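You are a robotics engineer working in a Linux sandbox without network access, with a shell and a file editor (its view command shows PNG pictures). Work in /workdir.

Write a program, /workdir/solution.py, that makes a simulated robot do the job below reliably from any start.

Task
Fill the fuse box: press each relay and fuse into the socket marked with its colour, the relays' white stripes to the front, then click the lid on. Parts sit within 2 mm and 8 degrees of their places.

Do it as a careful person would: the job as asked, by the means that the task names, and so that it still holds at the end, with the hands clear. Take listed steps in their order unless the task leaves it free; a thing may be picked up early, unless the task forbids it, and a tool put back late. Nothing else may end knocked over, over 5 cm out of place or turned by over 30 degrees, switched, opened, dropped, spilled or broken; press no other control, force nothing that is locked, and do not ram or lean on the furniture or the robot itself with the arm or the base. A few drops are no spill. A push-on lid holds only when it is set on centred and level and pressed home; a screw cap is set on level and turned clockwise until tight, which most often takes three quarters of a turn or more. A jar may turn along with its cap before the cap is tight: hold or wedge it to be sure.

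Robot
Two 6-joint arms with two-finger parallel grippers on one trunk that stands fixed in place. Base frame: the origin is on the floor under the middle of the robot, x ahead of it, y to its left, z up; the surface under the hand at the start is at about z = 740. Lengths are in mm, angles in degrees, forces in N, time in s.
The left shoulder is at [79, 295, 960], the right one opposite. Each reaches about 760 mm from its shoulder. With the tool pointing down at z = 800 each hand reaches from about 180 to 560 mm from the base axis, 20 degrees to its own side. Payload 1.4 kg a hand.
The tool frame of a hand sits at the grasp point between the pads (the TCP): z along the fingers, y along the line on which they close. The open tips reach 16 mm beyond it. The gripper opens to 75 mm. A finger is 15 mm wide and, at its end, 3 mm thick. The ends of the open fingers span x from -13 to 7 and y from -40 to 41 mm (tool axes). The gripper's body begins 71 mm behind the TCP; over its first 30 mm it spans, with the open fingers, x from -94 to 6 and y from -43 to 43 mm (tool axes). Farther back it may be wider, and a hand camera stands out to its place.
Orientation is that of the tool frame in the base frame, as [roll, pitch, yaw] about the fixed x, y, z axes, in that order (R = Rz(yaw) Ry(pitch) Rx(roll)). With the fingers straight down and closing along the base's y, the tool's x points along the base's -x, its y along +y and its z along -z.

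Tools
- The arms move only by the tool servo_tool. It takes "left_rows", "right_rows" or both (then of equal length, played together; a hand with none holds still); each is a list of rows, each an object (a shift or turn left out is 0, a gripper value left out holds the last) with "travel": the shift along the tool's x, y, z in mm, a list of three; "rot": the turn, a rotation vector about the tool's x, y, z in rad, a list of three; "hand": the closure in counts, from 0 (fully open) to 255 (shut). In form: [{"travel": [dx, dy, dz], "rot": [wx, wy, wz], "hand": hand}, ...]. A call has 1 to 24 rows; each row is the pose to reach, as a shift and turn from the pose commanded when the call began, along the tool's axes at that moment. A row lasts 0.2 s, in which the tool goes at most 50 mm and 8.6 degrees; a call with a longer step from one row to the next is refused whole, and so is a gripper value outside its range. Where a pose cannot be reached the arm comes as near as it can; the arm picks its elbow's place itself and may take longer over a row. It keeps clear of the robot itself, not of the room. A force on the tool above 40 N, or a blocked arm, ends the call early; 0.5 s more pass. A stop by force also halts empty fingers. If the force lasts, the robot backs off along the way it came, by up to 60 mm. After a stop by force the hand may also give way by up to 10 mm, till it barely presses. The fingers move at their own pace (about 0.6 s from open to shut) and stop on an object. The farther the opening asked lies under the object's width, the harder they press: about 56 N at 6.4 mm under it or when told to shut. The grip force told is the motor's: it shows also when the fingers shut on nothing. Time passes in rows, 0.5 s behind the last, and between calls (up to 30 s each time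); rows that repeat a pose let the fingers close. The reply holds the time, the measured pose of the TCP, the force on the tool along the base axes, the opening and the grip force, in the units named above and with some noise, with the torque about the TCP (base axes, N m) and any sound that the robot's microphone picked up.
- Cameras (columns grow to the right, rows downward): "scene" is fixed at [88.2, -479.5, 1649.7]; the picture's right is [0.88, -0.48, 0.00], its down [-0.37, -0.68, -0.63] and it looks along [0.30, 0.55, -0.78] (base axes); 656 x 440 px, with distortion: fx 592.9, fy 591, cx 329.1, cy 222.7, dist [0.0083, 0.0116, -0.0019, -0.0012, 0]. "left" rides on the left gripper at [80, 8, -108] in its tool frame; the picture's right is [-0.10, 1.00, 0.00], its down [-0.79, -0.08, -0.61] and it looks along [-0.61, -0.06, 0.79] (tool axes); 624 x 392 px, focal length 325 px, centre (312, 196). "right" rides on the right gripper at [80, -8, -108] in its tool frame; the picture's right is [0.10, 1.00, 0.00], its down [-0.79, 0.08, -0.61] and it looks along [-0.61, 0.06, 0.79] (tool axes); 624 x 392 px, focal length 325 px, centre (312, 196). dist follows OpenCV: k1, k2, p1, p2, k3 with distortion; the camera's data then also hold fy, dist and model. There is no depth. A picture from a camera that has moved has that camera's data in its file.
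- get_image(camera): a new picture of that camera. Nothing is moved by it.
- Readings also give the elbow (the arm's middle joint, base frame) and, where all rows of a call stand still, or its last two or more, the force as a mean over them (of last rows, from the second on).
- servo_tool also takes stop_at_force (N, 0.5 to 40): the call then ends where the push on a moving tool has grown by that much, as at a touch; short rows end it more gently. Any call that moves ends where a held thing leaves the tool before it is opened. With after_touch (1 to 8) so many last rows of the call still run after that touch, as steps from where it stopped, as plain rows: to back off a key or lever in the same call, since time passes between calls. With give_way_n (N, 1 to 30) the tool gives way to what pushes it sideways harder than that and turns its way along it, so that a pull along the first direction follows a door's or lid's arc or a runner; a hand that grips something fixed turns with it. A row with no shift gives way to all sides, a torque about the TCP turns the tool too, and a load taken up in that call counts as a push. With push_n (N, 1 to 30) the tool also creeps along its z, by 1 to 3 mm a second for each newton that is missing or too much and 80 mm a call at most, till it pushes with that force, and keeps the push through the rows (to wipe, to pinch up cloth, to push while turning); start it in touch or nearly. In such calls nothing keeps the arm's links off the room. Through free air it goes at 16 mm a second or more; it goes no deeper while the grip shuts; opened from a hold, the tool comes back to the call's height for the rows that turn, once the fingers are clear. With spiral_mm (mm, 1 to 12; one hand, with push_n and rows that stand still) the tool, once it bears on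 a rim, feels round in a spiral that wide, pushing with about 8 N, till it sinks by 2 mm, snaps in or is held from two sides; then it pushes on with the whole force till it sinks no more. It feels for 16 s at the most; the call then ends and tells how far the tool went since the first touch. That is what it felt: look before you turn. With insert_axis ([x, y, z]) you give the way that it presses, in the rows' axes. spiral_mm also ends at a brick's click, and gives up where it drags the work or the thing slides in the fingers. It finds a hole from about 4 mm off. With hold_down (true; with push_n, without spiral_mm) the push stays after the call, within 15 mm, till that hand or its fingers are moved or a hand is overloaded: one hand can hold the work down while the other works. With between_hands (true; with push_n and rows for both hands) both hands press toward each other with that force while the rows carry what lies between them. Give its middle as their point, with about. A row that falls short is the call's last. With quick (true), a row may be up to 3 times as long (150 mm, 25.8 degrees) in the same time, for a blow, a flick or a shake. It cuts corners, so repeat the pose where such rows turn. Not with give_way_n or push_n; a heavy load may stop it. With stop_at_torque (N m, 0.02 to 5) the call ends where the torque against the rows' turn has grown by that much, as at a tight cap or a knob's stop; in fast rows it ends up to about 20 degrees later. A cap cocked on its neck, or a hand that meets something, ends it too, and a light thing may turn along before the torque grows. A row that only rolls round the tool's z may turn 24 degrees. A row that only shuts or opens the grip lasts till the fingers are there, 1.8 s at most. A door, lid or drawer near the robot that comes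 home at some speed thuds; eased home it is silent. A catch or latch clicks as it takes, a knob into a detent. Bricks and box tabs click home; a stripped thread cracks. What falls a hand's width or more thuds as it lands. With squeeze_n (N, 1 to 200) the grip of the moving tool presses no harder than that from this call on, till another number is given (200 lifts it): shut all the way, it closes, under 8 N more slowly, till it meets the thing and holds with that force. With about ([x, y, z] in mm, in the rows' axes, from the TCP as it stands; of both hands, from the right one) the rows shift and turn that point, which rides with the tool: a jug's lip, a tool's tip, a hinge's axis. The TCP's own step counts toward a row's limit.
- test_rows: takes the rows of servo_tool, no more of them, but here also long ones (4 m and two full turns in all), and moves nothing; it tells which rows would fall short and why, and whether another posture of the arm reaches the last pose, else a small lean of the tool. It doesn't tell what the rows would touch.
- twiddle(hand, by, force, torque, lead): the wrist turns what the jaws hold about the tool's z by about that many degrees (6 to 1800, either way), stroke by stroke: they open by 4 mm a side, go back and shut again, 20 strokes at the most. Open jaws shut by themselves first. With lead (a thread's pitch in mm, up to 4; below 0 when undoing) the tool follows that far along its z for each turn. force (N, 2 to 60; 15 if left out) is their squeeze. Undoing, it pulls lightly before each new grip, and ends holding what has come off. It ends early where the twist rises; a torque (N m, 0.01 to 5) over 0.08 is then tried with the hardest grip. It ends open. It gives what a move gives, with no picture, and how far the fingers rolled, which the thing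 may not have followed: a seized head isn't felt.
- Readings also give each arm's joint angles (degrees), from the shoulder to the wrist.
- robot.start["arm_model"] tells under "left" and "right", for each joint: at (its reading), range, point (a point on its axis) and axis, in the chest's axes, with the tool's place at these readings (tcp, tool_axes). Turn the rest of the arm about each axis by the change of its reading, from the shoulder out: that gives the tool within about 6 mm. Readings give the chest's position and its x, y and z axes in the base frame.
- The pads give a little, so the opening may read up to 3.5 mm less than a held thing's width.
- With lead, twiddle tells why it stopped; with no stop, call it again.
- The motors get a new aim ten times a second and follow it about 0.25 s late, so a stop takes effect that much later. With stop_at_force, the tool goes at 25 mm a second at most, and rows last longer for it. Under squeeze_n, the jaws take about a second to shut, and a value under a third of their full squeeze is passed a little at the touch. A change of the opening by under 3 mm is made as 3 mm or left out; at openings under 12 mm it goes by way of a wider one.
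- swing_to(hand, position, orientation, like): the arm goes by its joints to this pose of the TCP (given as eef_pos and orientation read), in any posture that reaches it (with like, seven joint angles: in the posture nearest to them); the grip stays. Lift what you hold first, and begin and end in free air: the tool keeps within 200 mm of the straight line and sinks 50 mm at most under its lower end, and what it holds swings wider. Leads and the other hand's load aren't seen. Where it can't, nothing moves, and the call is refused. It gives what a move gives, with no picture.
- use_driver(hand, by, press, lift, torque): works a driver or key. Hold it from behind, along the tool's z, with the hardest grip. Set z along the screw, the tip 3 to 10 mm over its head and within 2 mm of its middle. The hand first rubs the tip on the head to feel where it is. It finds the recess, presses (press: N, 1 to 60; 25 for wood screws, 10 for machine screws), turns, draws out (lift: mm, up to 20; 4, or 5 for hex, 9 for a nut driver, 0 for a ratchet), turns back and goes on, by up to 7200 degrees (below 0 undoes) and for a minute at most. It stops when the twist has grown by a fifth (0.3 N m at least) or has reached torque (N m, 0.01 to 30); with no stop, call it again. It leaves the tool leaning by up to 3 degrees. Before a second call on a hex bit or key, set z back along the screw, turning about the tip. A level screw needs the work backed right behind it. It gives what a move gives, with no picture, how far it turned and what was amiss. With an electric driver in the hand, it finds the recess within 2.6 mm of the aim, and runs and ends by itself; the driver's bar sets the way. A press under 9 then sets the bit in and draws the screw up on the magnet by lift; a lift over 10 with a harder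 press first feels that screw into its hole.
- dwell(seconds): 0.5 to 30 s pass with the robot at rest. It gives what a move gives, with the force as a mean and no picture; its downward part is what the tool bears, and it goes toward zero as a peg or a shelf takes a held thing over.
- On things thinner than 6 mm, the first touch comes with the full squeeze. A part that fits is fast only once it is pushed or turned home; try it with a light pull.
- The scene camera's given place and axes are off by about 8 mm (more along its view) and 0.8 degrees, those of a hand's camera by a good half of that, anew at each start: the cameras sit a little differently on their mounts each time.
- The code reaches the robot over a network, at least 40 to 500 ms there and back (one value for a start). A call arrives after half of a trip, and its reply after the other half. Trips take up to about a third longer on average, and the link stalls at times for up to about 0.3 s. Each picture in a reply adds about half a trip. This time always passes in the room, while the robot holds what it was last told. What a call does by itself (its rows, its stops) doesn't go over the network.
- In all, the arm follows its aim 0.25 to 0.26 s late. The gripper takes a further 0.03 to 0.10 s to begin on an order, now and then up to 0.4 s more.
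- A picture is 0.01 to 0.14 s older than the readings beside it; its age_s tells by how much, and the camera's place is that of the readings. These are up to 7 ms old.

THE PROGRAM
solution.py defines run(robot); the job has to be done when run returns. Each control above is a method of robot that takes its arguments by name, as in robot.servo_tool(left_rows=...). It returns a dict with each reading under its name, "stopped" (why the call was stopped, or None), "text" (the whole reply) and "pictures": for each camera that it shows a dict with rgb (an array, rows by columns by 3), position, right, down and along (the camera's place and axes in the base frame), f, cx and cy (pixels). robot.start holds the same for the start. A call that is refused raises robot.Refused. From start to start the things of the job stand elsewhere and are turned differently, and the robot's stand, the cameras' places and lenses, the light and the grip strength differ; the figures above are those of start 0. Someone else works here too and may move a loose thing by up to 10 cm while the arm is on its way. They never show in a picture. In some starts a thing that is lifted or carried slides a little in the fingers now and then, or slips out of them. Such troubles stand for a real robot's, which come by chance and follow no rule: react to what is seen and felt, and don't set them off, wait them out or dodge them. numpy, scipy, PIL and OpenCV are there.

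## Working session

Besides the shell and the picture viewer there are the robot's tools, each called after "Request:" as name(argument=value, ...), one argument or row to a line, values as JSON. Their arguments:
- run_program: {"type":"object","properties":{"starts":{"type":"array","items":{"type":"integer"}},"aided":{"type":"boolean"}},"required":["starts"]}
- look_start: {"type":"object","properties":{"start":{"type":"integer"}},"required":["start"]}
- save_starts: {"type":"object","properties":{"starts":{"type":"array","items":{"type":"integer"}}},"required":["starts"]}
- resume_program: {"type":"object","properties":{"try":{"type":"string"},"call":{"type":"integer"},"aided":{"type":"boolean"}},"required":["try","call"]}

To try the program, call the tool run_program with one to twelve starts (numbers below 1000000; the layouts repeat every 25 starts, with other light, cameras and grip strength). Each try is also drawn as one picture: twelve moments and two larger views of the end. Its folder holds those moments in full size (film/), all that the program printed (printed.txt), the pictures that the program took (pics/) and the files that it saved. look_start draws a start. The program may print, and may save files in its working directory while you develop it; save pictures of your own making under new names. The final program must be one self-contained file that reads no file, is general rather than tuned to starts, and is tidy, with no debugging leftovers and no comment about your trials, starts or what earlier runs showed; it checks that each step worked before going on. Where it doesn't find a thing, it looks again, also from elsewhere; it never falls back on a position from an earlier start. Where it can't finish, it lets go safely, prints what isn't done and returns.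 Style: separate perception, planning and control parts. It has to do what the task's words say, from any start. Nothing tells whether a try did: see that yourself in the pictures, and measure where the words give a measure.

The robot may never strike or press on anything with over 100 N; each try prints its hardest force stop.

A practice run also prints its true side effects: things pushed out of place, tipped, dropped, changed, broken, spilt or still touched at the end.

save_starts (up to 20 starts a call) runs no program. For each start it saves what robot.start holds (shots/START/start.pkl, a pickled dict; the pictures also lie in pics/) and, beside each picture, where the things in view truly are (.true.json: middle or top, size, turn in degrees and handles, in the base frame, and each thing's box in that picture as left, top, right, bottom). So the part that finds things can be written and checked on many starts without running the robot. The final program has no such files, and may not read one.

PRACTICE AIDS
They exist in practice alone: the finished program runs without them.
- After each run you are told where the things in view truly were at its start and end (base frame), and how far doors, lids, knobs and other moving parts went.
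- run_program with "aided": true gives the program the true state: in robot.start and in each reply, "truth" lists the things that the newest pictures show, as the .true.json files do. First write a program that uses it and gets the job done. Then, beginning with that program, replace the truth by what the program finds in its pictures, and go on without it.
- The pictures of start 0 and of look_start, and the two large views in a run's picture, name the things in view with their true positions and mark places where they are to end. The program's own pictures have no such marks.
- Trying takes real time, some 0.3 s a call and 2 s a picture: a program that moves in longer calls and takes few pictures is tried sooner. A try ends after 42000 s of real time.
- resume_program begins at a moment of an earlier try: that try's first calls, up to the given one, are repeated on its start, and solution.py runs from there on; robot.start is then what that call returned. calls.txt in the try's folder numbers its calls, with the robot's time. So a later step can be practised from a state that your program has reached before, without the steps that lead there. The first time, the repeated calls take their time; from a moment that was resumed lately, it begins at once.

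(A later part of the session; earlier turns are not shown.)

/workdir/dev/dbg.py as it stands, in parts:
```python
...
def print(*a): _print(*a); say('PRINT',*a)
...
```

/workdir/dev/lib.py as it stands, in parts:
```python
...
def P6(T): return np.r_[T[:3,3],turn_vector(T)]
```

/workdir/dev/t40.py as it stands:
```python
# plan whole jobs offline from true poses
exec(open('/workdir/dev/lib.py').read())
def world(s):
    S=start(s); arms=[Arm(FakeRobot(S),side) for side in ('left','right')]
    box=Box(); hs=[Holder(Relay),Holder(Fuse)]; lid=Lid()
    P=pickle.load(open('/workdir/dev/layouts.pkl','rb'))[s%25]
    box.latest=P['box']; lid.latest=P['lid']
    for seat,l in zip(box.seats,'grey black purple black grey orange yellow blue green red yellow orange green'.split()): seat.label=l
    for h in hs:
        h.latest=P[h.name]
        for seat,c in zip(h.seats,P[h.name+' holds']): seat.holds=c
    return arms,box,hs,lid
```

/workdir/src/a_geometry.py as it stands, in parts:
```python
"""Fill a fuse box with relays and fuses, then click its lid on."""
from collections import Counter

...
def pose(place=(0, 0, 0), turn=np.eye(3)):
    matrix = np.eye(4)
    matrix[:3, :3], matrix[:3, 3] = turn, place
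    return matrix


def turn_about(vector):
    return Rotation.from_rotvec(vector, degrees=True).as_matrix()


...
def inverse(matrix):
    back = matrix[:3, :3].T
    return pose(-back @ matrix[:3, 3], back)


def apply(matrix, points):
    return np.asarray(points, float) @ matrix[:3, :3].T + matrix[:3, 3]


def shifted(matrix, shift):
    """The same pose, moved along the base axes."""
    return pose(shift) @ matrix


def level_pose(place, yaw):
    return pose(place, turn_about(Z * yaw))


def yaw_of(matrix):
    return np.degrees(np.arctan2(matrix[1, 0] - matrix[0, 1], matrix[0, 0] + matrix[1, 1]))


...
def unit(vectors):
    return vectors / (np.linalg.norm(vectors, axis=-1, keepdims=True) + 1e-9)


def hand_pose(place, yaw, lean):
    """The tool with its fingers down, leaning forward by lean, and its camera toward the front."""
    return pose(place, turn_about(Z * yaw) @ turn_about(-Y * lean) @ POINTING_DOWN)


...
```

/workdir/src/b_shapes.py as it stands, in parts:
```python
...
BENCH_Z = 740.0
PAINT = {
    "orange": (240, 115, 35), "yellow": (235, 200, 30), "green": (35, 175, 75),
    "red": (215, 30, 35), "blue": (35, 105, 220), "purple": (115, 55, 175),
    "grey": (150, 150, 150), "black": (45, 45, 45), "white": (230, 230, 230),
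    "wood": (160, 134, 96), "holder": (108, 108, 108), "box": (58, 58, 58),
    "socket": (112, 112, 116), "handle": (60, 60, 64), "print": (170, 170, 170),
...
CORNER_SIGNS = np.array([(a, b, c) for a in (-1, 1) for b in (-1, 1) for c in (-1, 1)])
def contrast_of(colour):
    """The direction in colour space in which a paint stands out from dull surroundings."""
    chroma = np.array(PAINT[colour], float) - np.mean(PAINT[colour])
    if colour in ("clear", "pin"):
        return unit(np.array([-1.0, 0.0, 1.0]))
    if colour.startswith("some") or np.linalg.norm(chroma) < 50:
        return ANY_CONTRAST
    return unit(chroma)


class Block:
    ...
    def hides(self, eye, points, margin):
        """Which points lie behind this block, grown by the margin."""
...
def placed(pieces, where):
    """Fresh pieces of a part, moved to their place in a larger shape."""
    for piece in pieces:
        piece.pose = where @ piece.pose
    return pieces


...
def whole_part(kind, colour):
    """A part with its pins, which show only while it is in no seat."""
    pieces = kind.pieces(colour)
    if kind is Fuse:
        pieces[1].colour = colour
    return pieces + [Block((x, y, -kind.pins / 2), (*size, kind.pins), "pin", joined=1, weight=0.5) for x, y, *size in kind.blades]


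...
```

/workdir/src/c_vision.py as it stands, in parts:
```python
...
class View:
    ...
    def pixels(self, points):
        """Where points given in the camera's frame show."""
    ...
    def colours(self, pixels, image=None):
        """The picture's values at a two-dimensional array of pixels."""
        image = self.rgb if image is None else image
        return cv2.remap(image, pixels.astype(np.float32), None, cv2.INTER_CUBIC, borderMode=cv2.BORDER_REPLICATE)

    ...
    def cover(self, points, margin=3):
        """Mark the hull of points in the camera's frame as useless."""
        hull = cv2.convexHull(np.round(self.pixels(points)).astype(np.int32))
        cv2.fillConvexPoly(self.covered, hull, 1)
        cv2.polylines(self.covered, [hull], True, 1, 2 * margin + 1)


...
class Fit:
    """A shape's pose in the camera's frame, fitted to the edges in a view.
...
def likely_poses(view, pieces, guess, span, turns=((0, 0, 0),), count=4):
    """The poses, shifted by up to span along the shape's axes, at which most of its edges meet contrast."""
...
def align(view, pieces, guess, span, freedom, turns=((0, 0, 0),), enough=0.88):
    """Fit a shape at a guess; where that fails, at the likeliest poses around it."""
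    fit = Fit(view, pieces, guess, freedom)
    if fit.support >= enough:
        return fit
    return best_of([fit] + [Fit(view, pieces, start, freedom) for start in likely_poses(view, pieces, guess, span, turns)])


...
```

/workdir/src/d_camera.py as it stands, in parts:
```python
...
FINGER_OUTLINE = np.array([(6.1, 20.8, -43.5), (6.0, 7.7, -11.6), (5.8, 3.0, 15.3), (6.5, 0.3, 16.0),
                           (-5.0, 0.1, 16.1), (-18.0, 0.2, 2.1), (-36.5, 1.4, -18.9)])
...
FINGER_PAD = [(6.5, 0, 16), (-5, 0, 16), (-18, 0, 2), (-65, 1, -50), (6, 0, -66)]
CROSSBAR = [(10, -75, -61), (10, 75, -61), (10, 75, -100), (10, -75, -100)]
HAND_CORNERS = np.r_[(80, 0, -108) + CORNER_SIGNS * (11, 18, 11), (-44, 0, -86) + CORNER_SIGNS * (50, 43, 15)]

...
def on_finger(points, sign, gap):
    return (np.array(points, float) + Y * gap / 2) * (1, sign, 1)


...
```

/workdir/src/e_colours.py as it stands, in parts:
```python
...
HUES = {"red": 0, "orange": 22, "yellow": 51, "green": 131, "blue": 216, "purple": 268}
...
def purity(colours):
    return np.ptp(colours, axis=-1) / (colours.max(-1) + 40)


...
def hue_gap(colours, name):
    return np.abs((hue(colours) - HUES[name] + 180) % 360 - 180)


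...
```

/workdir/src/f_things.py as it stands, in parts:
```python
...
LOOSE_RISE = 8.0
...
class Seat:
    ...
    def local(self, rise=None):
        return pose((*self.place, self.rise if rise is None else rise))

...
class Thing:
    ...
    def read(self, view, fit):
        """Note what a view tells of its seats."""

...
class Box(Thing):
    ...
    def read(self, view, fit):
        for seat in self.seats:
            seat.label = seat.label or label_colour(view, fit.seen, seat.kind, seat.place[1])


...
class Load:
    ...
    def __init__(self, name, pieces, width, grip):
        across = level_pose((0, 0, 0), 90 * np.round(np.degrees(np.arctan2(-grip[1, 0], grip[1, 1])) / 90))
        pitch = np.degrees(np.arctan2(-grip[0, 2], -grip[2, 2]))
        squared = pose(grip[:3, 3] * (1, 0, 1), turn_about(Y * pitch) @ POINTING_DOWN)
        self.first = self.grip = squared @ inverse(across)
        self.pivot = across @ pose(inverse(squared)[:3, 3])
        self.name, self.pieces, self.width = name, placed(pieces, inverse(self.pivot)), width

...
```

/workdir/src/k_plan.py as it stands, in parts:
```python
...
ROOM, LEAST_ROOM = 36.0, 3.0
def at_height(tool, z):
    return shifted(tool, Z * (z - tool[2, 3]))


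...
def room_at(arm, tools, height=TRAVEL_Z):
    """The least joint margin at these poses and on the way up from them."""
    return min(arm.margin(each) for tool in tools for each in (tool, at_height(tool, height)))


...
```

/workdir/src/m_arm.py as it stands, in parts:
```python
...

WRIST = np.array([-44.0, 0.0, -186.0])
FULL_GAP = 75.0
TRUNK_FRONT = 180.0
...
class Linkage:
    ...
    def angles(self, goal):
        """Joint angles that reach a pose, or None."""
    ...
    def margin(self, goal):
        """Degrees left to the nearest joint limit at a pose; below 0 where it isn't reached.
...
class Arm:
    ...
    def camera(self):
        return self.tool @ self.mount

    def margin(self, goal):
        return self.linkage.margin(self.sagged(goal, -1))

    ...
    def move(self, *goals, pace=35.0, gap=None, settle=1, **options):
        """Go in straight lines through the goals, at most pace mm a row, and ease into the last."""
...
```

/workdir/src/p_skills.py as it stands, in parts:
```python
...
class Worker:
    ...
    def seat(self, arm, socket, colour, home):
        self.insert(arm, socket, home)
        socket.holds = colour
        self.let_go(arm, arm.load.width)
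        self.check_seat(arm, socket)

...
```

```bash
cd /workdir; sed -i 's/    if colour in ("clear", "pin"):/    if colour == "clear":/' src/b_shapes.py
cat > src/g_strays.py <<'E'
# ======================================================================================
# Perception: parts that have fallen
# ======================================================================================

UPRIGHT, HEAD_DOWN = np.eye(3), turn_about(X * 180)
ON_SIDE = [turn_about(X * 90) @ turn_about(Z * 90 * quarters) for quarters in range(4)]


def resting(kind, turn):
    """A turned part's pose over the point of a level surface that lies under its body's middle."""
    corners = CORNER_SIGNS * (kind.length, kind.width, kind.height + kind.pins) / 2 - Z * kind.pins / 2
    return pose(Z * -(corners @ turn.T)[:, 2].min(), turn) @ pose(-Z * kind.height / 2)


class Stray(Thing):
    """A part that is in no seat. Its own frame is level; local is the part's pose in that frame."""

    def __init__(self, kind, colour, turn, place):
        super().__init__(f"{colour} {kind.name}", place)
        self.kind, self.colour, self.local = kind, colour, resting(kind, turn)

    def body(self):
        return placed(whole_part(self.kind, self.colour), self.local)

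    def fit(self, arm, view, **_):
        guess = inverse(arm.camera) @ self.pose(arm)
        fit = align(view, self.body(), guess, (18, 18, 18), (8, 8, 8, 1.5, 1.5, 4), enough=1.1)
        return fit if fit.support > 0.42 else None


def of_colour(rgb, colour):
    """Which pixels may belong to a part of this colour."""
    if colour not in HUES:
        return purity(rgb) < 0.16
    like_wood = hue_gap(np.array(PAINT["wood"]), colour) < 45
    return (hue_gap(rgb, colour) < 30) & (purity(rgb) > (0.42 if like_wood else 0.25))


def stray_spots(arm, view, kind, colour, things):
    """The points of the bench or of a thing's top that bear a part-sized patch of a colour that no thing explains."""
    unexplained, tops = copy.deepcopy(view), []
    for thing in things:
        fit = thing.fit(arm, view, span=0)
        seen = fit.seen if fit else inverse(arm.camera) @ thing.pose(arm)
        tops.append((arm.camera @ seen, thing.body()[0].half))
        for piece in thing.pieces():
            corners = apply(seen @ piece.pose, CORNER_SIGNS * (piece.half + 2))
            alike = piece.colour in (*HUES, "some fuse", "print") if colour in HUES else piece.colour != "clear"
            if alike and corners[:, 2].min() > 20:
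                unexplained.cover(corners, margin=1)
    mask = (of_colour(cv2.GaussianBlur(view.rgb, (0, 0), 0.7), colour) & (unexplained.covered == 0)).astype(np.uint8)
    mask = cv2.morphologyEx(cv2.morphologyEx(mask, cv2.MORPH_CLOSE, np.ones((3, 3))), cv2.MORPH_OPEN, np.ones((5, 5)))
    _, _, sizes, middles = cv2.connectedComponentsWithStats(mask)
    spots = []
    for size, middle in zip(sizes[1:, cv2.CC_STAT_AREA], middles[1:]):
        ray = arm.camera[:3, :3] @ np.r_[(middle - view.centre) / view.focal, 1]
        for top, half in tops + [(pose(Z * BENCH_Z), np.full(3, np.inf))]:
            depth = (top[2, 3] + kind.width / 2 - arm.camera[2, 3]) / min(ray[2], -0.05)
            spot = arm.camera[:3, 3] + depth * ray - Z * kind.width / 2
            if all(np.abs(apply(inverse(top), spot))[:2] < half[:2]):
                if 0.2 < size * (depth / view.focal[0]) ** 2 / (kind.length * kind.height) < 3.5:
                    spots.append(spot)
                break
    return spots


def pins_show(view, pieces, seen):
    """The share of a part's pins, as far as its body doesn't hide them, that looks like metal."""
    points = np.vstack([apply(piece.pose, np.outer(np.linspace(-4, 4, 5), Z)) for piece in pieces if piece.colour == "pin"])
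    points = points[~pieces[0].hides(inverse(seen)[:3, 3], points, 0.5)]
    return np.mean(purity(view.colours(view.pixels(apply(seen, points))[None])) < 0.2) if len(points) > 2 else 0.75


def identify(arm, view, kind, colour, spot):
    """The part that lies at a spot, with the face it rests on and its turn; None where there is no such part."""
    turns = [HEAD_DOWN, *ON_SIDE, UPRIGHT] if kind is Relay else [HEAD_DOWN, ON_SIDE[0]] + [UPRIGHT] * int(spot[2] > BENCH_Z + 10)
    options = []
    for turn in turns:
        pieces, yaws = placed(whole_part(kind, colour), resting(kind, turn)), np.outer(np.arange(0, 360, 10), Z)
        for start in likely_poses(view, pieces, inverse(arm.camera) @ pose(spot), (24, 24, 0), yaws, count=8):
            fit = Fit(view, pieces, start, (8, 8, 8, 2, 2, 8))
            options.append((fit.count * fit.support ** 2 * (1 + pins_show(view, pieces, fit.seen)), fit, turn))
    _, fit, turn = max(options, key=lambda option: option[0], default=(0, None, None))
    if fit is None or fit.count < 30 or fit.support < (0.45 if colour in HUES else 0.68):
        return None
    place = arm.camera @ fit.seen
    return Stray(kind, colour, turn, level_pose(place[:3, 3], yaw_of(place)))


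E
sed -i 's/^from collections import Counter/import copy\nfrom collections import Counter/' src/a_geometry.py
cat > src/l_regrasp.py <<'E'
# ======================================================================================
# Planning: how a fallen part gets into a socket
# ======================================================================================

def filled(corners):
    """Points all through the hull of some corners."""
    corners = np.array(corners, float)
    return np.unique(np.linspace(corners[:, None], corners[None], 5).reshape(-1, 3), axis=0)


FINGER_POINTS = filled([*FINGER_OUTLINE, FINGER_PAD[3]])
HAND_POINTS = np.r_[filled(HAND_CORNERS[:8]), filled(np.r_[HAND_CORNERS[8:], WRIST + CORNER_SIGNS * 35])]


def clearance(points, things):
    """How far each point is from the nearest thing."""
    distances = []
    for thing in things:
        for block in (piece for piece in thing.pieces() if isinstance(piece, Block)):
            beyond = np.abs(apply(inverse(thing.latest @ block.pose), points)) - block.half
            distances.append(np.linalg.norm(np.maximum(beyond, 0), axis=-1) + np.minimum(beyond.max(-1), 0))
    return np.min(distances, axis=0)


def free_spots(things):
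    """A clear point of the bench's front on the right, in the middle and on the left."""
    grid = np.array([(x, y, BENCH_Z) for x in range(330, 431, 20) for y in range(-300, 301, 20)])
    free = np.minimum(clearance(grid, things), 100)
    return [grid[np.argmax(free - 0.25 * np.linalg.norm(grid - (380, y, BENCH_Z), axis=1))] for y in (-150, 0, 150)]


class Regrasp:
    """The moves that bring a stray part into a free socket, by way of other rests on the bench where need be.

    A hold is an arm with the number of a grip; a grip is the tool's pose in the part's frame and the width held.
    """

    def __init__(self, arms, box, things, stray):
        self.arms, self.box, self.things, self.stray, self.rooms = arms, box, things, stray, {}
        kind = stray.kind
        middle, tips = pose(Z * kind.height / 2), pose(Z * (min(kind.width / 2 - 4, 6) - 16))
        self.grips = [(middle @ hand_pose((0, 0, 0), yaw, lean) @ tips, kind.length if yaw % 180 else kind.width)
                      for yaw in (0, 90, 180, 270) for lean in np.arange(0, 360, 7.5)]

    def room(self, arm, tool):
        key = arm.side, *np.round(np.r_[tool[:3, 3] / 25, tool[:3, :2].ravel() * 20] + 0.01)
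        if key not in self.rooms:
            self.rooms[key] = room_at(arm, [tool])
        return self.rooms[key]

    def holds(self, place, floor=BENCH_Z):
        """The room of each hold in which the part can be taken or left at a pose without touching anything."""
        holds = {}
        for number, (grip, width) in enumerate(self.grips):
            tool = place @ grip
            if tool[2, 2] > -0.69 or abs(tool[2, 1]) > 0.1:
                continue
            rooms = {(arm, number): room for arm in self.arms if (room := self.room(arm, tool)) > LEAST_ROOM}
            if rooms:
                hand = np.vstack([HAND_POINTS] + [on_finger(FINGER_POINTS, sign, width + 12) for sign in (-1, 1)])
                points = apply(tool, hand)
                free = np.minimum(clearance(points, self.things), points[:, 2] - floor)
                if np.all(free > 0.07 * np.linalg.norm(hand - 16 * Z, axis=1) - 3):
                    holds.update(rooms)
        return holds

    def rests(self):
        """Each pose on the bench in which the part can be left, with the pose that it then comes to rest in."""
        turns = [(turn, turn) for turn in ([UPRIGHT, *ON_SIDE] if self.stray.kind is Relay else ON_SIDE[::2])]
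        if self.stray.kind is Fuse:
            turns += [(turn_about(X * 45) @ turn, turn) for turn in ON_SIDE[::2]]
        return [[level_pose(spot, yaw) @ resting(self.stray.kind, turn) for turn in pair]
                for spot in free_spots(self.things) for yaw in range(0, 360, 30) for pair in turns]

    def first_move(self):
        """The arm, its grip, and the socket or pose where the best way leaves the part first; None if there is no way."""
        kind, ends = self.stray.kind, {}

        def offer(holds, worth, end):
            for hold, room in holds.items():
                ends[hold] = max(ends.get(hold, (-np.inf,)), (min(room, worth), end), key=lambda entry: entry[0])

        def best(holds):
            return max(((min(room, ends[hold][0]), hold) for hold, room in holds.items() if hold in ends),
                       key=lambda entry: entry[0], default=(-np.inf, None))

        for socket in self.box.seats:
            if socket.kind is kind and not socket.holds:
                offer(self.holds(self.box.latest @ socket.local(LOOSE_RISE)), ROOM, socket)
        here = self.holds(self.stray.latest @ self.stray.local, self.stray.latest[2, 3])
        if here and best(here)[0] < ROOM - 12:
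            rests = [(self.holds(left), self.holds(rest), left) for left, rest in self.rests()]
            for _ in range(4):
                for arrivals, worth, place in [(arrivals, best(departures)[0] - 12, place) for arrivals, departures, place in rests]:
                    if worth > -np.inf:
                        offer(arrivals, worth, place)
        worth, hold = best(here)
        return hold and (hold[0], self.grips[hold[1]], ends[hold][1], worth)


E
python - <<'E'
p='/workdir/src/m_arm.py'; s=open(p).read()
s=s.replace('WRIST = np.array([-44.0, 0.0, -186.0])\n',''); open(p,'w').write(s)
p='/workdir/src/d_camera.py'; s=open(p).read()
s=s.replace('HAND_CORNERS =','WRIST = np.array([-44.0, 0.0, -186.0])\nHAND_CORNERS ='); open(p,'w').write(s)
E
cat > dev/t60.py <<'E'
exec(open('/workdir/dev/t40.py').read())
def describe(place,grip):
    t=place@grip; f=np.cross(t[:3,1],Z); return 'yaw %.0f lean %.0f'%(np.degrees(np.arctan2(f[1],f[0])),np.degrees(np.arcsin(t[:3,2]@unit(f))))
def simulate(arms,box,hs,lid,stray,verbose=True):
    txt=''
    for k in range(6):
        t=time.time(); mv=Regrasp(arms,box,[box,*hs,lid],stray).first_move()
        if not mv: return False,txt+' NONE'
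        arm,(grip,width),end,worth=mv; P=stray.latest@stray.local
        txt+=f'\n   {arm.side} w{width:.0f} {describe(P,grip)} worth {worth:.0f} {time.time()-t:.0f}s -> '
        if isinstance(end,Seat): return True,txt+f'{end} {describe(end.pose(arm),grip)}'
        txt+=f'{end[:3,3].round()} pins {-end[:3,2].round(2)} {describe(end,grip)}'
        c=apply(end,Z*stray.kind.height/2); R=end[:3,:3]
        if 0.3<abs(R[2,2])<0.9: R=max((turn_about(R[:,0]*a)@R for a in (45,-45)),key=lambda r:-abs(r[2,2]))
        stray=Stray(stray.kind,stray.colour,R,pose((c[0],c[1],740)))
    return False,txt+' LOOP'
if sys.argv[0].endswith('t60.py'):
  for s,c,p,pins in ((4,'orange',(591,-65,740),125),(20,'yellow',(483,-224,740),29),(20,'yellow',(483,-224,740),209)):
    arms,box,hs,lid=world(s); print(s,P6(box.latest),P6(hs[1].latest),free_spots([box,*hs,lid]))
    st=Stray(Fuse,c,ON_SIDE[0],level_pose(p,pins-90)); print(-(st.latest@st.local)[:3,2])
    print(*simulate(arms,box,hs,lid,st))
E
python dev/t60.py
```

```text
4 [520.5   85.35 776.     0.     0.     0.  ] [352.4  -88.21 760.     0.     0.    31.  ] [array([ 430., -260.,  740.]), array([350., 120., 740.]), array([350., 140., 740.])]
[-0.57  0.82 -0.  ]
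False  NONE
20 [520.5    0.14 776.     0.     0.     0.  ] [ 575.61 -301.95  760.      0.      0.     -2.  ] [array([ 370., -160.,  740.]), array([350.,   0., 740.]), array([350., 120., 740.])]
[ 0.87  0.48 -0.  ]
True 
   right w30 yaw 29 lean -0 worth 10 21s -> [ 370. -171.  744.] pins [-0. -1. -0.] yaw -90 lean -0
   left w30 yaw -90 lean 45 worth 22 21s -> fuse place 1 from the left (orange) yaw 90 lean -45
20 [520.5    0.14 776.     0.     0.     0.  ] [ 575.61 -301.95  760.      0.      0.     -2.  ] [array([ 370., -160.,  740.]), array([350.,   0., 740.]), array([350., 120., 740.])]
[-0.87 -0.48 -0.  ]
True 
   right w30 yaw 29 lean -0 worth 10 23s -> [ 370. -171.  744.] pins [-0. -1. -0.] yaw 90 lean 0
   left w30 yaw -90 lean 45 worth 22 23s -> fuse place 1 from the left (orange) yaw 90 lean -45
```

```bash
cd /workdir; cat > dev/t61.py <<'E'
exec(open('/workdir/dev/t60.py').read())
arms,box,hs,lid=world(4); st=Stray(Fuse,'orange',ON_SIDE[0],level_pose((591,-65,740),35)); R=Regrasp(arms,box,[box,*hs,lid],st); P=st.latest@st.local
print(arms[0].linkage.limits, arms[0].linkage.rest)
for grip,width in R.grips:
    tool=P@grip
    if tool[2,2]>-0.69 or abs(tool[2,1])>0.1: continue
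    hand=np.vstack([HAND_POINTS]+[on_finger(FINGER_POINTS,sign,width+12) for sign in (-1,1)]); pts=apply(tool,hand)
    free=np.minimum(clearance(pts,R.things),pts[:,2]-740); k=np.argmin(free-0.07*np.linalg.norm(hand-16*Z,axis=1))
    print(describe(P,grip),[(round(a.margin(tool)),round(a.margin(at_height(tool,860)))) for a in arms],'free %.0f'%free[k],hand[k],[a.linkage.angles(tool) for a in arms])
E
python dev/t61.py
```

```text
[[-148.  173.]
 [ -88.  118.]
 [   2.  175.]
 [ -88.   88.]
 [   2.  178.]
 [-118.  118.]] [12.69  8.65 97.94 73.66 89.95 12.47]
yaw 125 lean -45 [(-42, -42), (-90, -90)] free -16 [ -94.  -43. -101.] [array([ 28.05,  66.23,  79.65,  -7.6 ,  71.31, 160.23]), None]
yaw 125 lean -37 [(-41, -41), (-90, -90)] free -16 [-94.  43. -71.] [array([ 28.76,  66.13,  72.41,   6.92,  74.39, 158.65]), None]
yaw 125 lean -30 [(-40, -40), (-90, -90)] free -14 [-50.    21.77 -33.48] [array([ 29.56,  68.3 ,  61.84,  22.32,  77.6 , 157.62]), None]
yaw 125 lean -22 [(-39, -39), (-90, -90)] free -9 [-43.62  22.3  -26.67] [array([ 30.41,  73.88,  45.63,  39.85,  80.84, 157.09]), None]
yaw 125 lean -15 [(-90, -90), (-90, -90)] free -4 [-41.5   21.6  -23.95] [None, None]
yaw 125 lean -7 [(-90, -90), (-90, -90)] free 2 [-41.5   21.6  -23.95] [None, None]
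yaw 125 lean -0 [(-90, -90), (-90, -90)] free 4 [ -5.  -21.1  16.1] [None, None]
yaw 125 lean 7 [(-90, -90), (-90, -90)] free 3 [  6.5 -21.3  16. ] [None, None]
yaw 125 lean 15 [(-90, -90), (-90, -90)] free 2 [  6.5 -21.3  16. ] [None, None]
yaw 125 lean 22 [(-90, -90), (-90, -90)] free 2 [  6.5 -21.3  16. ] [None, None]
yaw 125 lean 30 [(-90, -90), (-90, -90)] free 1 [  6.5 -21.3  16. ] [None, None]
yaw 125 lean 37 [(-90, -90), (-90, -90)] free 0 [  6.5 -21.3  16. ] [None, None]
yaw 125 lean 45 [(-90, -90), (-90, -90)] free -0 [  6.5 -21.3  16. ] [None, None]
yaw -55 lean -45 [(-90, -90), (-90, -90)] free -1 [-94.  43. -71.] [None, None]
yaw -55 lean -37 [(-90, -90), (-90, -90)] free 1 [ -5.  -21.1  16.1] [None, None]
yaw -55 lean -30 [(-90, -90), (-90, -90)] free 1 [ -5.  -21.1  16.1] [None, None]
yaw -55 lean -22 [(-90, -90), (-90, -90)] free 2 [ -5.  -21.1  16.1] [None, None]
yaw -55 lean -15 [(-90, -90), (-90, -90)] free 3 [ -5.  -21.1  16.1] [None, None]
yaw -55 lean -7 [(-90, -90), (-90, -90)] free 3 [ -5.  -21.1  16.1] [None, None]
yaw -55 lean 0 [(-90, -90), (-90, -90)] free 4 [ -5.  -21.1  16.1] [None, None]
yaw -55 lean 7 [(-90, -90), (-90, -90)] free 3 [  6.5 -21.3  16. ] [None, None]
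yaw -55 lean 15 [(-90, -90), (-90, -90)] free 2 [  6.5 -21.3  16. ] [None, None]
yaw -55 lean 22 [(-90, -90), (-90, -90)] free 2 [  6.5 -21.3  16. ] [None, None]
yaw -55 lean 30 [(-90, -90), (-90, -90)] free 1 [  6.5 -21.3  16. ] [None, None]
yaw -55 lean 37 [(21, -90), (-90, -90)] free 2 [ 91.  18. -97.] [array([ 31.84,  80.6 ,  29.37,  34.83,  76.15, -18.74]), None]
yaw -55 lean 45 [(48, 46), (-90, -90)] free -16 [ 91. -18. -97.] [array([ 30.96,  70.31,  54.41,  12.88,  73.26, -17.5 ]), None]
```

```bash
cd /workdir; python - <<'E'
p='src/f_things.py'; s=open(p).read()
a=s.index('        across = level_pose((0, 0, 0), 90'); b=s.index('        self.name, self.pieces, self.width')
s=s[:a]+'''        axis = np.abs(grip[1, :3]).argmax()
        squared = turn_about(np.degrees(np.cross(grip[:3, axis] * np.sign(grip[1, axis]), Y))) @ grip[:3, :3]
        up = squared[:, 2 if axis < 2 else 0]
        self.first = self.grip = pose(grip[:3, 3] * (1, axis == 2, 1), squared)
        self.pivot = inverse(self.grip) @ pose(turn=np.c_[np.cross(Y, up), Y, up])
'''+s[b:]
open(p,'w').write(s)
E
cat > src/l_regrasp.py <<'E'
# ======================================================================================
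# Planning: how a fallen part gets into a socket
# ======================================================================================

def filled(corners):
    """Points all through the hull of some corners."""
    corners = np.array(corners, float)
    return np.unique(np.linspace(corners[:, None], corners[None], 5).reshape(-1, 3), axis=0)


FINGER_POINTS = filled([*FINGER_OUTLINE, FINGER_PAD[3]])
HAND_POINTS = np.r_[filled(HAND_CORNERS[:8]), filled(np.r_[HAND_CORNERS[8:], WRIST + CORNER_SIGNS * 35])]


class Obstacles:
    def __init__(self, things):
        blocks = [(thing.latest @ piece.pose, piece.half) for thing in things for piece in thing.pieces() if isinstance(piece, Block)]
        self.blocks = [(inverse(place), half) for place, half in blocks]

    def distance(self, points):
        """How far each point is from the nearest of them; below 0 inside one."""
        beyond = np.array([np.abs(apply(back, points)) - half for back, half in self.blocks])
        return (np.linalg.norm(np.maximum(beyond, 0), axis=-1) + np.minimum(beyond.max(-1), 0)).min(0)

    def spare(self, tool, gap, floor):
        """Whether the hand touches neither them nor the floor; the farther from the fingertips, the more room it keeps."""
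        hand = np.vstack([HAND_POINTS] + [on_finger(FINGER_POINTS, sign, gap) for sign in (-1, 1)])
        points, needed = apply(tool, hand), 0.07 * np.linalg.norm(hand - 16 * Z, axis=1) - 3
        low = points[:, 2] < BENCH_Z + 95
        return np.all(points[:, 2] - floor > needed) and np.all(self.distance(points[low]) > needed[low])

    def free_spot(self, y):
        """A clear point of the bench's front near a given y."""
        grid = np.array([(x, y + side, BENCH_Z) for x in range(330, 451, 20) for side in range(-160, 161, 20)])
        merit = np.minimum(self.distance(grid), 90) - 0.25 * np.linalg.norm(grid - (380, y, BENCH_Z), axis=1)
        return grid[merit.argmax()]


def stray_grips(kind):
    """The tool's poses in a part's frame that close along one of its axes, each with the width that it holds."""
    tips = pose(Z * (min(kind.width / 2 - 4, 6) - 16))
    lines = [(pose(Z * kind.height / 2), kind.width), (level_pose(Z * kind.height / 2, 90), kind.length),
             (pose(Z * (kind.height - kind.pins) / 2, ON_SIDE[0]), kind.height + kind.pins)]
    return [(line @ hand_pose((0, 0, 0), yaw, lean) @ tips, width)
            for line, width in lines for yaw in (0, 180) for lean in np.arange(0, 360, 7.5)]


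class Regrasp:
    """The best way of a stray part into a free socket, by way of other rests on the bench where need be.

    A hold is an arm with the number of a grip. A way's worth is its least room, less a cost for each move.
    """
    MOVE_COST = 12.0

    def __init__(self, arms, box, things, stray):
        self.arms, self.kind, self.grips = arms, stray.kind, stray_grips(stray.kind)
        self.obstacles, self.rooms, self.ends = Obstacles(things), {}, {}
        here = self.holds(stray.latest @ stray.local, stray.latest[2, 3])
        for socket in box.seats:
            if socket.kind is self.kind and not socket.holds:
                self.offer(self.holds(box.latest @ socket.local(LOOSE_RISE)), ROOM, socket)
        if here and self.best(here)[0] < ROOM - self.MOVE_COST:
            rests = self.rests()
            for _ in range(4):
                for arrivals, departures, place in rests:
                    self.offer(arrivals, self.best(departures)[0] - self.MOVE_COST, place)
        self.worth, hold = self.best(here)
        self.first_move = hold and (hold[0], *self.grips[hold[1]], self.ends[hold][1])

    def room(self, arm, tool):
        key = arm.side, *np.round(np.r_[tool[:3, 3] / 60, tool[:3, :2].ravel() * 20] + 0.01)
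        if key not in self.rooms:
            self.rooms[key] = room_at(arm, [tool])
        return self.rooms[key]

    def holds(self, place, floor=BENCH_Z):
        """The room of each hold in which the part can be taken or left at a pose."""
        holds = {}
        for number, (grip, width) in enumerate(self.grips):
            tool = place @ grip
            if tool[2, 2] < -0.69 and abs(tool[2, 1]) < 0.1:
                rooms = {(arm, number): self.room(arm, tool) for arm in self.arms}
                if max(rooms.values()) > LEAST_ROOM and self.obstacles.spare(tool, width + 12, floor):
                    holds.update({hold: room for hold, room in rooms.items() if room > LEAST_ROOM})
        return holds

    def rests(self):
        """Each pose in which the part can be left on the bench, with the holds that leave it and that take it again.

        A fuse doesn't stand on its pins, and falls on its side from halfway.
        """
        rests = []
        for spot in (self.obstacles.free_spot(y) for y in (-150, 0, 150)):
            for yaw in range(0, 360, 30):
                for turn in [UPRIGHT, *ON_SIDE] if self.kind is Relay else ON_SIDE[::2]:
                    place, halfway = (level_pose(spot, yaw) @ resting(self.kind, turn_about(X * tilt) @ turn) for tilt in (0, 45))
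                    holds = self.holds(place)
                    rests += [(holds, holds, place)] + ([(self.holds(halfway), holds, halfway)] if self.kind is Fuse else [])
        return rests

    def offer(self, holds, worth, end):
        for hold, room in holds.items():
            if min(room, worth) > self.ends.get(hold, [-np.inf])[0]:
                self.ends[hold] = min(room, worth), end

    def best(self, holds):
        options = [(min(room, self.ends[hold][0]), hold) for hold, room in holds.items() if hold in self.ends]
        return max(options, key=lambda option: option[0], default=(-np.inf, None))


E
python - <<'E'
p='/workdir/dev/t60.py'; s=open(p).read()
s=s.replace("mv=Regrasp(arms,box,[box,*hs,lid],stray).first_move()","R=Regrasp(arms,box,[box,*hs,lid],stray); mv=R.first_move; worth=R.worth")
s=s.replace("arm,(grip,width),end,worth=mv","arm,grip,width,end=mv").replace(",free_spots([box,*hs,lid])","")
open(p,'w').write(s)
E
OMP_NUM_THREADS=1 python -m cProfile -s cumtime dev/t60.py | cut -c1-170 | head -45
```

```text
4 [520.5   85.35 776.     0.     0.     0.  ] [352.4  -88.21 760.     0.     0.    31.  ]
[-0.57  0.82 -0.  ]
False  NONE
20 [520.5    0.14 776.     0.     0.     0.  ] [ 575.61 -301.95  760.      0.      0.     -2.  ]
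[ 0.87  0.48 -0.  ]
True 
   right w30 yaw 29 lean -0 worth 10 17s -> [ 376. -160.  744.] pins [ 0.5  -0.87 -0.  ] yaw -60 lean -0
   left w30 yaw -60 lean 45 worth 22 16s -> fuse place 1 from the left (orange) yaw 90 lean -45
20 [520.5    0.14 776.     0.     0.     0.  ] [ 575.61 -301.95  760.      0.      0.     -2.  ]
[-0.87 -0.48 -0.  ]
True 
   right w30 yaw 29 lean -0 worth 10 16s -> [ 370. -161.  744.] pins [-0. -1. -0.] yaw 90 lean -0
   left w30 yaw -90 lean 45 worth 22 16s -> fuse place 1 from the left (orange) yaw 90 lean -45
         79021244 function calls (78737610 primitive calls) in 70.813 seconds

   Ordered by: cumulative time

   ncalls  tottime  percall  cumtime  percall filename:lineno(function)
    408/1    0.004    0.000   70.814   70.814 {built-in method builtins.exec}
        1    0.001    0.001   70.814   70.814 t60.py:1(<module>)
        3    0.001    0.000   69.316   23.105 t60.py:4(simulate)
        5    0.002    0.000   69.313   13.863 l_regrasp.py:55(__init__)
      621    0.321    0.001   69.157    0.111 l_regrasp.py:76(holds)
    49608    0.328    0.000   55.856    0.001 l_regrasp.py:70(room)
449401/181020    0.110    0.000   54.914    0.000 {built-in method builtins.min}
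     7936    0.007    0.000   54.907    0.007 k_plan.py:24(room_at)
    23808    0.015    0.000   54.890    0.002 k_plan.py:26(<genexpr>)
    15872    0.019    0.000   54.817    0.003 m_arm.py:122(margin)
    15872    0.097    0.000   54.343    0.003 m_arm.py:51(margin)
    15872    3.157    0.000   53.987    0.003 m_arm.py:39(angles)
        4    0.003    0.001   43.311   10.828 l_regrasp.py:87(rests)
   258414    8.924    0.000   31.355    0.000 m_arm.py:28(forward)
   258414    0.704    0.000   14.572    0.000 a_geometry.py:55(difference)
   258900    3.528    0.000   13.904    0.000 a_geometry.py:29(turn_vector)
    16714    0.402    0.000   12.951    0.001 l_regrasp.py:25(spare)
    15992    1.956    0.000   11.708    0.001 l_regrasp.py:20(distance)
   260744    2.667    0.000    9.449    0.000 numeric.py:1556(cross)
  1390902    8.631    0.000    8.631    0.000 {method 'reduce' of 'numpy.ufunc' objects}
   258912    3.264    0.000    6.599    0.000 numeric.py:2373(isclose)
  2027661    5.587    0.000    5.897    0.000 a_geometry.py:38(apply)
   782238    1.595    0.000    5.890    0.000 numeric.py:1482(moveaxis)
   264589    0.112    0.000    5.465    0.000 {method 'max' of 'numpy.ndarray' objects}
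   264589    0.072    0.000    5.352    0.000 _methods.py:41(_amax)
  1579958    1.560    0.000    4.193    0.000 a_geometry.py:19(pose)
  2345735    2.977    0.000    4.128    0.000 _twodim_base_impl.py:176(eye)
```

```bash
cd /workdir; OMP_NUM_THREADS=1 python dev/t61.py | grep -v "yaw 125\|yaw -55" | cut -c1-200; python - <<'E'
exec(open('/workdir/dev/lib.py').read())
E
```

```text
[[-148.  173.]
 [ -88.  118.]
 [   2.  175.]
 [ -88.   88.]
 [   2.  178.]
 [-118.  118.]] [12.69  8.65 97.94 73.66 89.95 12.47]Traceback (most recent call last):
  File "/workdir/dev/t61.py", line 8, in <module>
    free=np.minimum(clearance(pts,R.things),pts[:,2]-740); k=np.argmin(free-0.07*np.linalg.norm(hand-16*Z,axis=1))
                    ^^^^^^^^^
NameError: name 'clearance' is not defined
```

```bash
cd /workdir; cat > dev/t61.py <<'E'
exec(open('/workdir/dev/t60.py').read())
arms,box,hs,lid=world(4); st=Stray(Fuse,'orange',ON_SIDE[0],level_pose((591,-65,740),35)); O=Obstacles([box,*hs,lid]); P=st.latest@st.local
for grip,width in stray_grips(Fuse):
    tool=P@grip
    if tool[2,2]>-0.69 or abs(tool[2,1])>0.1 or width<32: continue
    hand=np.vstack([HAND_POINTS]+[on_finger(FINGER_POINTS,sign,width+12) for sign in (-1,1)]); pts=apply(tool,hand)
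    free=np.minimum(O.distance(pts),pts[:,2]-740); k=np.argmin(free-0.07*np.linalg.norm(hand-16*Z,axis=1))
    r=[(round(a.margin(tool)),round(a.margin(at_height(tool,860)))) for a in arms]
    if max(x[0] for x in r)>-20: print(describe(P,grip),r,'free %.0f'%free[k],hand[k],pts[k])
print([O.free_spot(y) for y in (-150,0,150)])
R=Regrasp(arms,box,[box,*hs,lid],st); print(len(R.ends),len(R.holds(P)))
E
OMP_NUM_THREADS=1 python dev/t61.py
```

```text
yaw 35 lean 22 [(-90, -90), (34, -90)] free -4 [-11.98  28.35  -9.3 ] [572.59 -35.96 771.99]
yaw 35 lean 30 [(-90, -90), (55, 48)] free -4 [-11.98  28.35  -9.3 ] [569.64 -38.03 771.96]
yaw 35 lean 37 [(-90, -90), (61, 65)] free -3 [-15.35  25.2   -1.8 ] [574.45 -38.5  767.57]
yaw 35 lean 45 [(-90, -90), (64, 76)] free -2 [-12.05  23.9    5.4 ] [574.98 -39.72 760.16]
[array([ 430., -250.,  740.]), array([370., 100., 740.]), array([370., 150., 740.])]
39 0
```

```bash
cd /workdir; cat > src/l_regrasp.py <<'E'
# ======================================================================================
# Planning: how a fallen part gets into a socket
# ======================================================================================

TIPS = pose(Z * 16)


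def filled(corners):
    """Points all through the hull of some corners."""
    corners = np.array(corners, float)
    return np.unique(np.linspace(corners[:, None], corners[None], 5).reshape(-1, 3), axis=0)


FINGER_POINTS = filled([*FINGER_OUTLINE, FINGER_PAD[3]])
HAND_POINTS = np.r_[filled(HAND_CORNERS[:8]), filled(np.r_[HAND_CORNERS[8:], WRIST + CORNER_SIGNS * 35])]


class Obstacles:
    """The things on the bench, as blocks."""

    def __init__(self, things):
        self.blocks = [(inverse(thing.latest @ piece.pose), piece.half)
                       for thing in things for piece in thing.pieces() if isinstance(piece, Block)]

    def distance(self, points):
        """How far each point is from the nearest block; below 0 inside one."""
        beyond = np.array([np.abs(apply(back, points)) - half for back, half in self.blocks])
        return (np.linalg.norm(np.maximum(beyond, 0), axis=-1) + np.minimum(beyond.max(-1), 0)).min(0)

    def missed_by(self, tool, gap, floor):
        """Whether the hand keeps off the blocks and the floor, with more to spare the farther from its fingertips."""
        hand = np.vstack([HAND_POINTS] + [on_finger(FINGER_POINTS, sign, gap) for sign in (-1, 1)])
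        points, needed = apply(tool, hand), 0.07 * np.linalg.norm(hand - TIPS[:3, 3], axis=1) - 3
        low = points[:, 2] < BENCH_Z + 95
        return np.all(points[:, 2] - floor > needed) and np.all(self.distance(points[low]) > needed[low])

    def free_spot(self, y):
        """A clear point of the bench's front, near a given y."""
        grid = np.array([(x, y + side, BENCH_Z) for x in range(330, 451, 20) for side in range(-160, 161, 20)])
        merit = np.minimum(self.distance(grid), 90) - 0.25 * np.linalg.norm(grid - (380, y, BENCH_Z), axis=1)
        return grid[merit.argmax()]


def stray_grips(kind):
    """The tool's poses in a part's frame that hold it by two opposite sides, each with the width held."""
    reach = inverse(TIPS) @ pose(Z * min(kind.width / 2 - 4, 6))
    return [(hand_pose(Z * kind.height / 2, yaw, lean) @ reach, kind.length if yaw % 180 else kind.width)
            for yaw in (0, 90, 180, 270) for lean in np.arange(0, 360, 7.5)]


class Regrasp:
    """The best way of a stray part into a free socket, by way of other rests on the bench where need be.

    A hold is an arm with the number of a grip. A way's worth is its least room, less a cost for each move.
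    first_move is the arm, the grip, its width and the socket or pose to go to; None where there is no way.
    """
    MOVE_COST = 12.0

    def __init__(self, arms, box, obstacles, stray):
        self.arms, self.obstacles, self.kind, self.grips = arms, obstacles, stray.kind, stray_grips(stray.kind)
        self.rooms, self.ends = {}, {}
        here = self.holds(stray.latest @ stray.local, stray.latest[2, 3])
        for socket in box.seats:
            if socket.kind is self.kind and not socket.holds:
                self.offer(self.holds(box.latest @ socket.local(LOOSE_RISE)), ROOM, socket)
        if here and self.best(here)[0] < ROOM - self.MOVE_COST:
            rests = [(self.holds(place), place) for place in self.rests()]
            for holds, place in rests * 4:
                self.offer(holds, self.best(holds)[0] - self.MOVE_COST, place)
        self.worth, hold = self.best(here)
        self.first_move = hold and (hold[0], *self.grips[hold[1]], self.ends[hold][1])

    def rests(self):
        """The poses in which the part stays on a free spot; a fuse doesn't stand on its pins."""
        turns = [UPRIGHT, *ON_SIDE] if self.kind is Relay else ON_SIDE[::2]
        spots = [self.obstacles.free_spot(y) for y in (-150, 0, 150)]
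        return [level_pose(spot, yaw) @ resting(self.kind, turn) for spot in spots for yaw in range(0, 360, 30) for turn in turns]

    def room(self, arm, tool):
        key = arm.side, *np.round(np.r_[tool[:3, 3] / 25, tool[:3, :2].ravel() * 20] + 0.01)
        if key not in self.rooms:
            self.rooms[key] = room_at(arm, [tool])
        return self.rooms[key]

    def holds(self, place, floor=BENCH_Z):
        """The room of each hold in which the part can be taken or left at a pose."""
        holds = {}
        for number, (grip, width) in enumerate(self.grips):
            tool = place @ grip
            if tool[2, 2] < -0.69 and abs(tool[2, 1]) < 0.1:
                rooms = {(arm, number): self.room(arm, tool) for arm in self.arms}
                if max(rooms.values()) > LEAST_ROOM and self.obstacles.missed_by(tool, width + 12, floor):
                    holds.update({hold: room for hold, room in rooms.items() if room > LEAST_ROOM})
        return holds

    def offer(self, holds, worth, end):
        """Note an end for each hold that knows no better one."""
        for hold, room in holds.items():
            if min(room, worth) > self.ends.get(hold, [-np.inf])[0]:
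                self.ends[hold] = min(room, worth), end

    def best(self, holds):
        options = [(min(room, self.ends[hold][0]), hold) for hold, room in holds.items() if hold in self.ends]
        return max(options, key=lambda option: option[0], default=(-np.inf, None))


def plan_drag(arms, obstacles, stray):
    """An arm, its pose in the stray's frame with the fingertips on top of the part, and a shift into the open; or None."""
    start = stray.latest[:3, 3]
    shifts = [turn_about(Z * angle) @ X * 70 for angle in range(0, 360, 15)]
    shift = max(shifts, key=lambda shift: min(*obstacles.distance(start + np.outer((0.5, 1), shift)), 45)
                - 0.25 * np.linalg.norm(start + shift - obstacles.free_spot(start[1] / 2)))
    top = start + Z * max(apply(stray.local, piece.corners())[:, 2].max() for piece in whole_part(stray.kind, stray.colour))
    options = []
    for arm, yaw, lean in product(arms, range(-75, 76, 15), (8, 16, 24, 32, 40)):
        tool = hand_pose(top, yaw, lean) @ inverse(TIPS)
        ends = [tool, shifted(tool, shift)]
        if all(obstacles.missed_by(end, 0, start[2]) for end in ends):
            options.append((min(room_at(arm, ends), ROOM) - 0.1 * lean, arm, inverse(stray.latest) @ tool))
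    room, arm, tool = max(options, key=lambda option: option[0], default=(0, None, None))
    return (arm, tool, shift) if room > 0 else None


E
sed -i 's/^from collections import Counter/from collections import Counter\nfrom itertools import product/' src/a_geometry.py
cat > dev/t60.py <<'E'
exec(open('/workdir/dev/t40.py').read())
def describe(place,grip):
    t=place@grip; f=np.cross(t[:3,1],Z); return 'yaw %.0f lean %.0f'%(np.degrees(np.arctan2(f[1],f[0])),np.degrees(np.arcsin(t[:3,2]@unit(f))))
def simulate(arms,box,hs,lid,stray,verbose=True):
    txt=''; O=Obstacles([box,*hs,lid])
    for k in range(7):
        t=time.time(); R=Regrasp(arms,box,O,stray); mv=R.first_move; worth=R.worth
        if not mv:
            d=plan_drag(arms,O,stray)
            if not d: return False,txt+' NONE'
            txt+=f'\n   drag {d[0].side} {describe(stray.latest,d[1])} by {d[2].round()} {time.time()-t:.0f}s'
            turn=stray.local[:3,:3] if stray.kind is Relay else ON_SIDE[0]
            stray=Stray(stray.kind,stray.colour,turn,shifted(stray.latest,d[2])); continue
        arm,grip,width,end=mv; P=stray.latest@stray.local
        txt+=f'\n   {arm.side} w{width:.0f} {describe(P,grip)} worth {worth:.0f} {time.time()-t:.0f}s -> '
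        if isinstance(end,Seat): return True,txt+f'{end} {describe(end.pose(arm),grip)}'
        txt+=f'{end[:3,3].round()} pins {-end[:3,2].round(2)} {describe(end,grip)}'
        c=apply(end,Z*stray.kind.height/2); R=end[:3,:3]
        stray=Stray(stray.kind,stray.colour,R,pose((c[0],c[1],740)))
    return False,txt+' LOOP'
if sys.argv[0].endswith('t60.py'):
  for s,kind,c,p,pins,turn in ((4,Fuse,'orange',(591,-65,740),125,ON_SIDE[0]),(0,Fuse,'yellow',(420,0,740),29,HEAD_DOWN),(0,Relay,'grey',(420,100,740),200,ON_SIDE[1]),(1,Relay,'grey',(400,50,740),30,HEAD_DOWN),(2,Relay,'grey',(630,100,740),30,ON_SIDE[2])):
    arms,box,hs,lid=world(s); print(s,P6(box.latest),P6(hs[0].latest),P6(hs[1].latest))
    st=Stray(kind,c,turn,level_pose(p,pins-90)); print(-(st.latest@st.local)[:3,2])
    print(*simulate(arms,box,hs,lid,st))
E
OMP_NUM_THREADS=1 python dev/t60.py
```

```text
4 [520.5   85.35 776.     0.     0.     0.  ] [343.73 329.48 760.     0.     0.    17.  ] [352.4  -88.21 760.     0.     0.    31.  ]
[-0.57  0.82 -0.  ]
True 
   drag right yaw -15 lean 32 by [-61. -35.   0.] 6s
   right w30 yaw 125 lean -15 worth 8 10s -> [376. 140. 744.] pins [ 0.5  -0.87 -0.  ] yaw -60 lean -15
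   left w30 yaw -60 lean -7 worth 20 10s -> [381. 100. 744.] pins [ 1. -0. -0.] yaw -0 lean -7
   left w30 yaw -0 lean 45 worth 32 5s -> fuse place 2 from the left (yellow) yaw 90 lean -45
0 [520.5  137.59 776.     0.     0.     0.  ] [446.49 433.8  760.     0.     0.    24.  ] [ 509.21 -182.5   760.      0.      0.      1.  ]
[0. 0. 1.]
True 
   drag left yaw -75 lean 16 by [-70.   0.   0.] 11s
   left w30 yaw 29 lean 45 worth 30 5s -> fuse place 3 from the left (blue) yaw 90 lean -45
0 [520.5  137.59 776.     0.     0.     0.  ] [446.49 433.8  760.     0.     0.    24.  ] [ 509.21 -182.5   760.      0.      0.      1.  ]
[-0.94 -0.34 -0.  ]
True 
   left w28 yaw 20 lean -0 worth 12 12s -> [370.  13. 754.] pins [-0.  1. -0.] yaw -90 lean 0
   right w28 yaw 90 lean 45 worth 24 12s -> [ 370. -150.  752.] pins [-0. -0. -1.] yaw -90 lean -45
   left w28 yaw -90 lean 30 worth 36 4s -> relay place 1 from the left (grey) yaw 0 lean 30
1 [520.5   24.25 776.     0.     0.     0.  ] [431.85 249.85 760.     0.     0.    38.  ] [ 552.81 -238.95  760.      0.      0.     -7.  ]
[0. 0. 1.]Traceback (most recent call last):
  File "/workdir/dev/t60.py", line 25, in <module>
    print(*simulate(arms,box,hs,lid,st))
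           ~~~~~~~~^^^^^^^^^^^^^^^^^^^^
  File "/workdir/dev/t60.py", line 9, in simulate
    d=plan_drag(arms,O,stray)
  File "/workdir/src/l_regrasp.py", line 113, in plan_drag
    top = start + Z * max(apply(stray.local, piece.corners())[:, 2].max() for piece in whole_part(stray.kind, stray.colour))
                      ~~~^^^^^^^^^^^^^^^^^^^^^^^^^^^^^^^^^^^^^^^^^^^^^^^^^^^^^^^^^^^^^^^^^^^^^^^^^^^^^^^^^^^^^^^^^^^^^^^^^^^
  File "/workdir/src/l_regrasp.py", line 113, in <genexpr>
    top = start + Z * max(apply(stray.local, piece.corners())[:, 2].max() for piece in whole_part(stray.kind, stray.colour))
                                             ^^^^^^^^^^^^^
AttributeError: 'Mark' object has no attribute 'corners'
```

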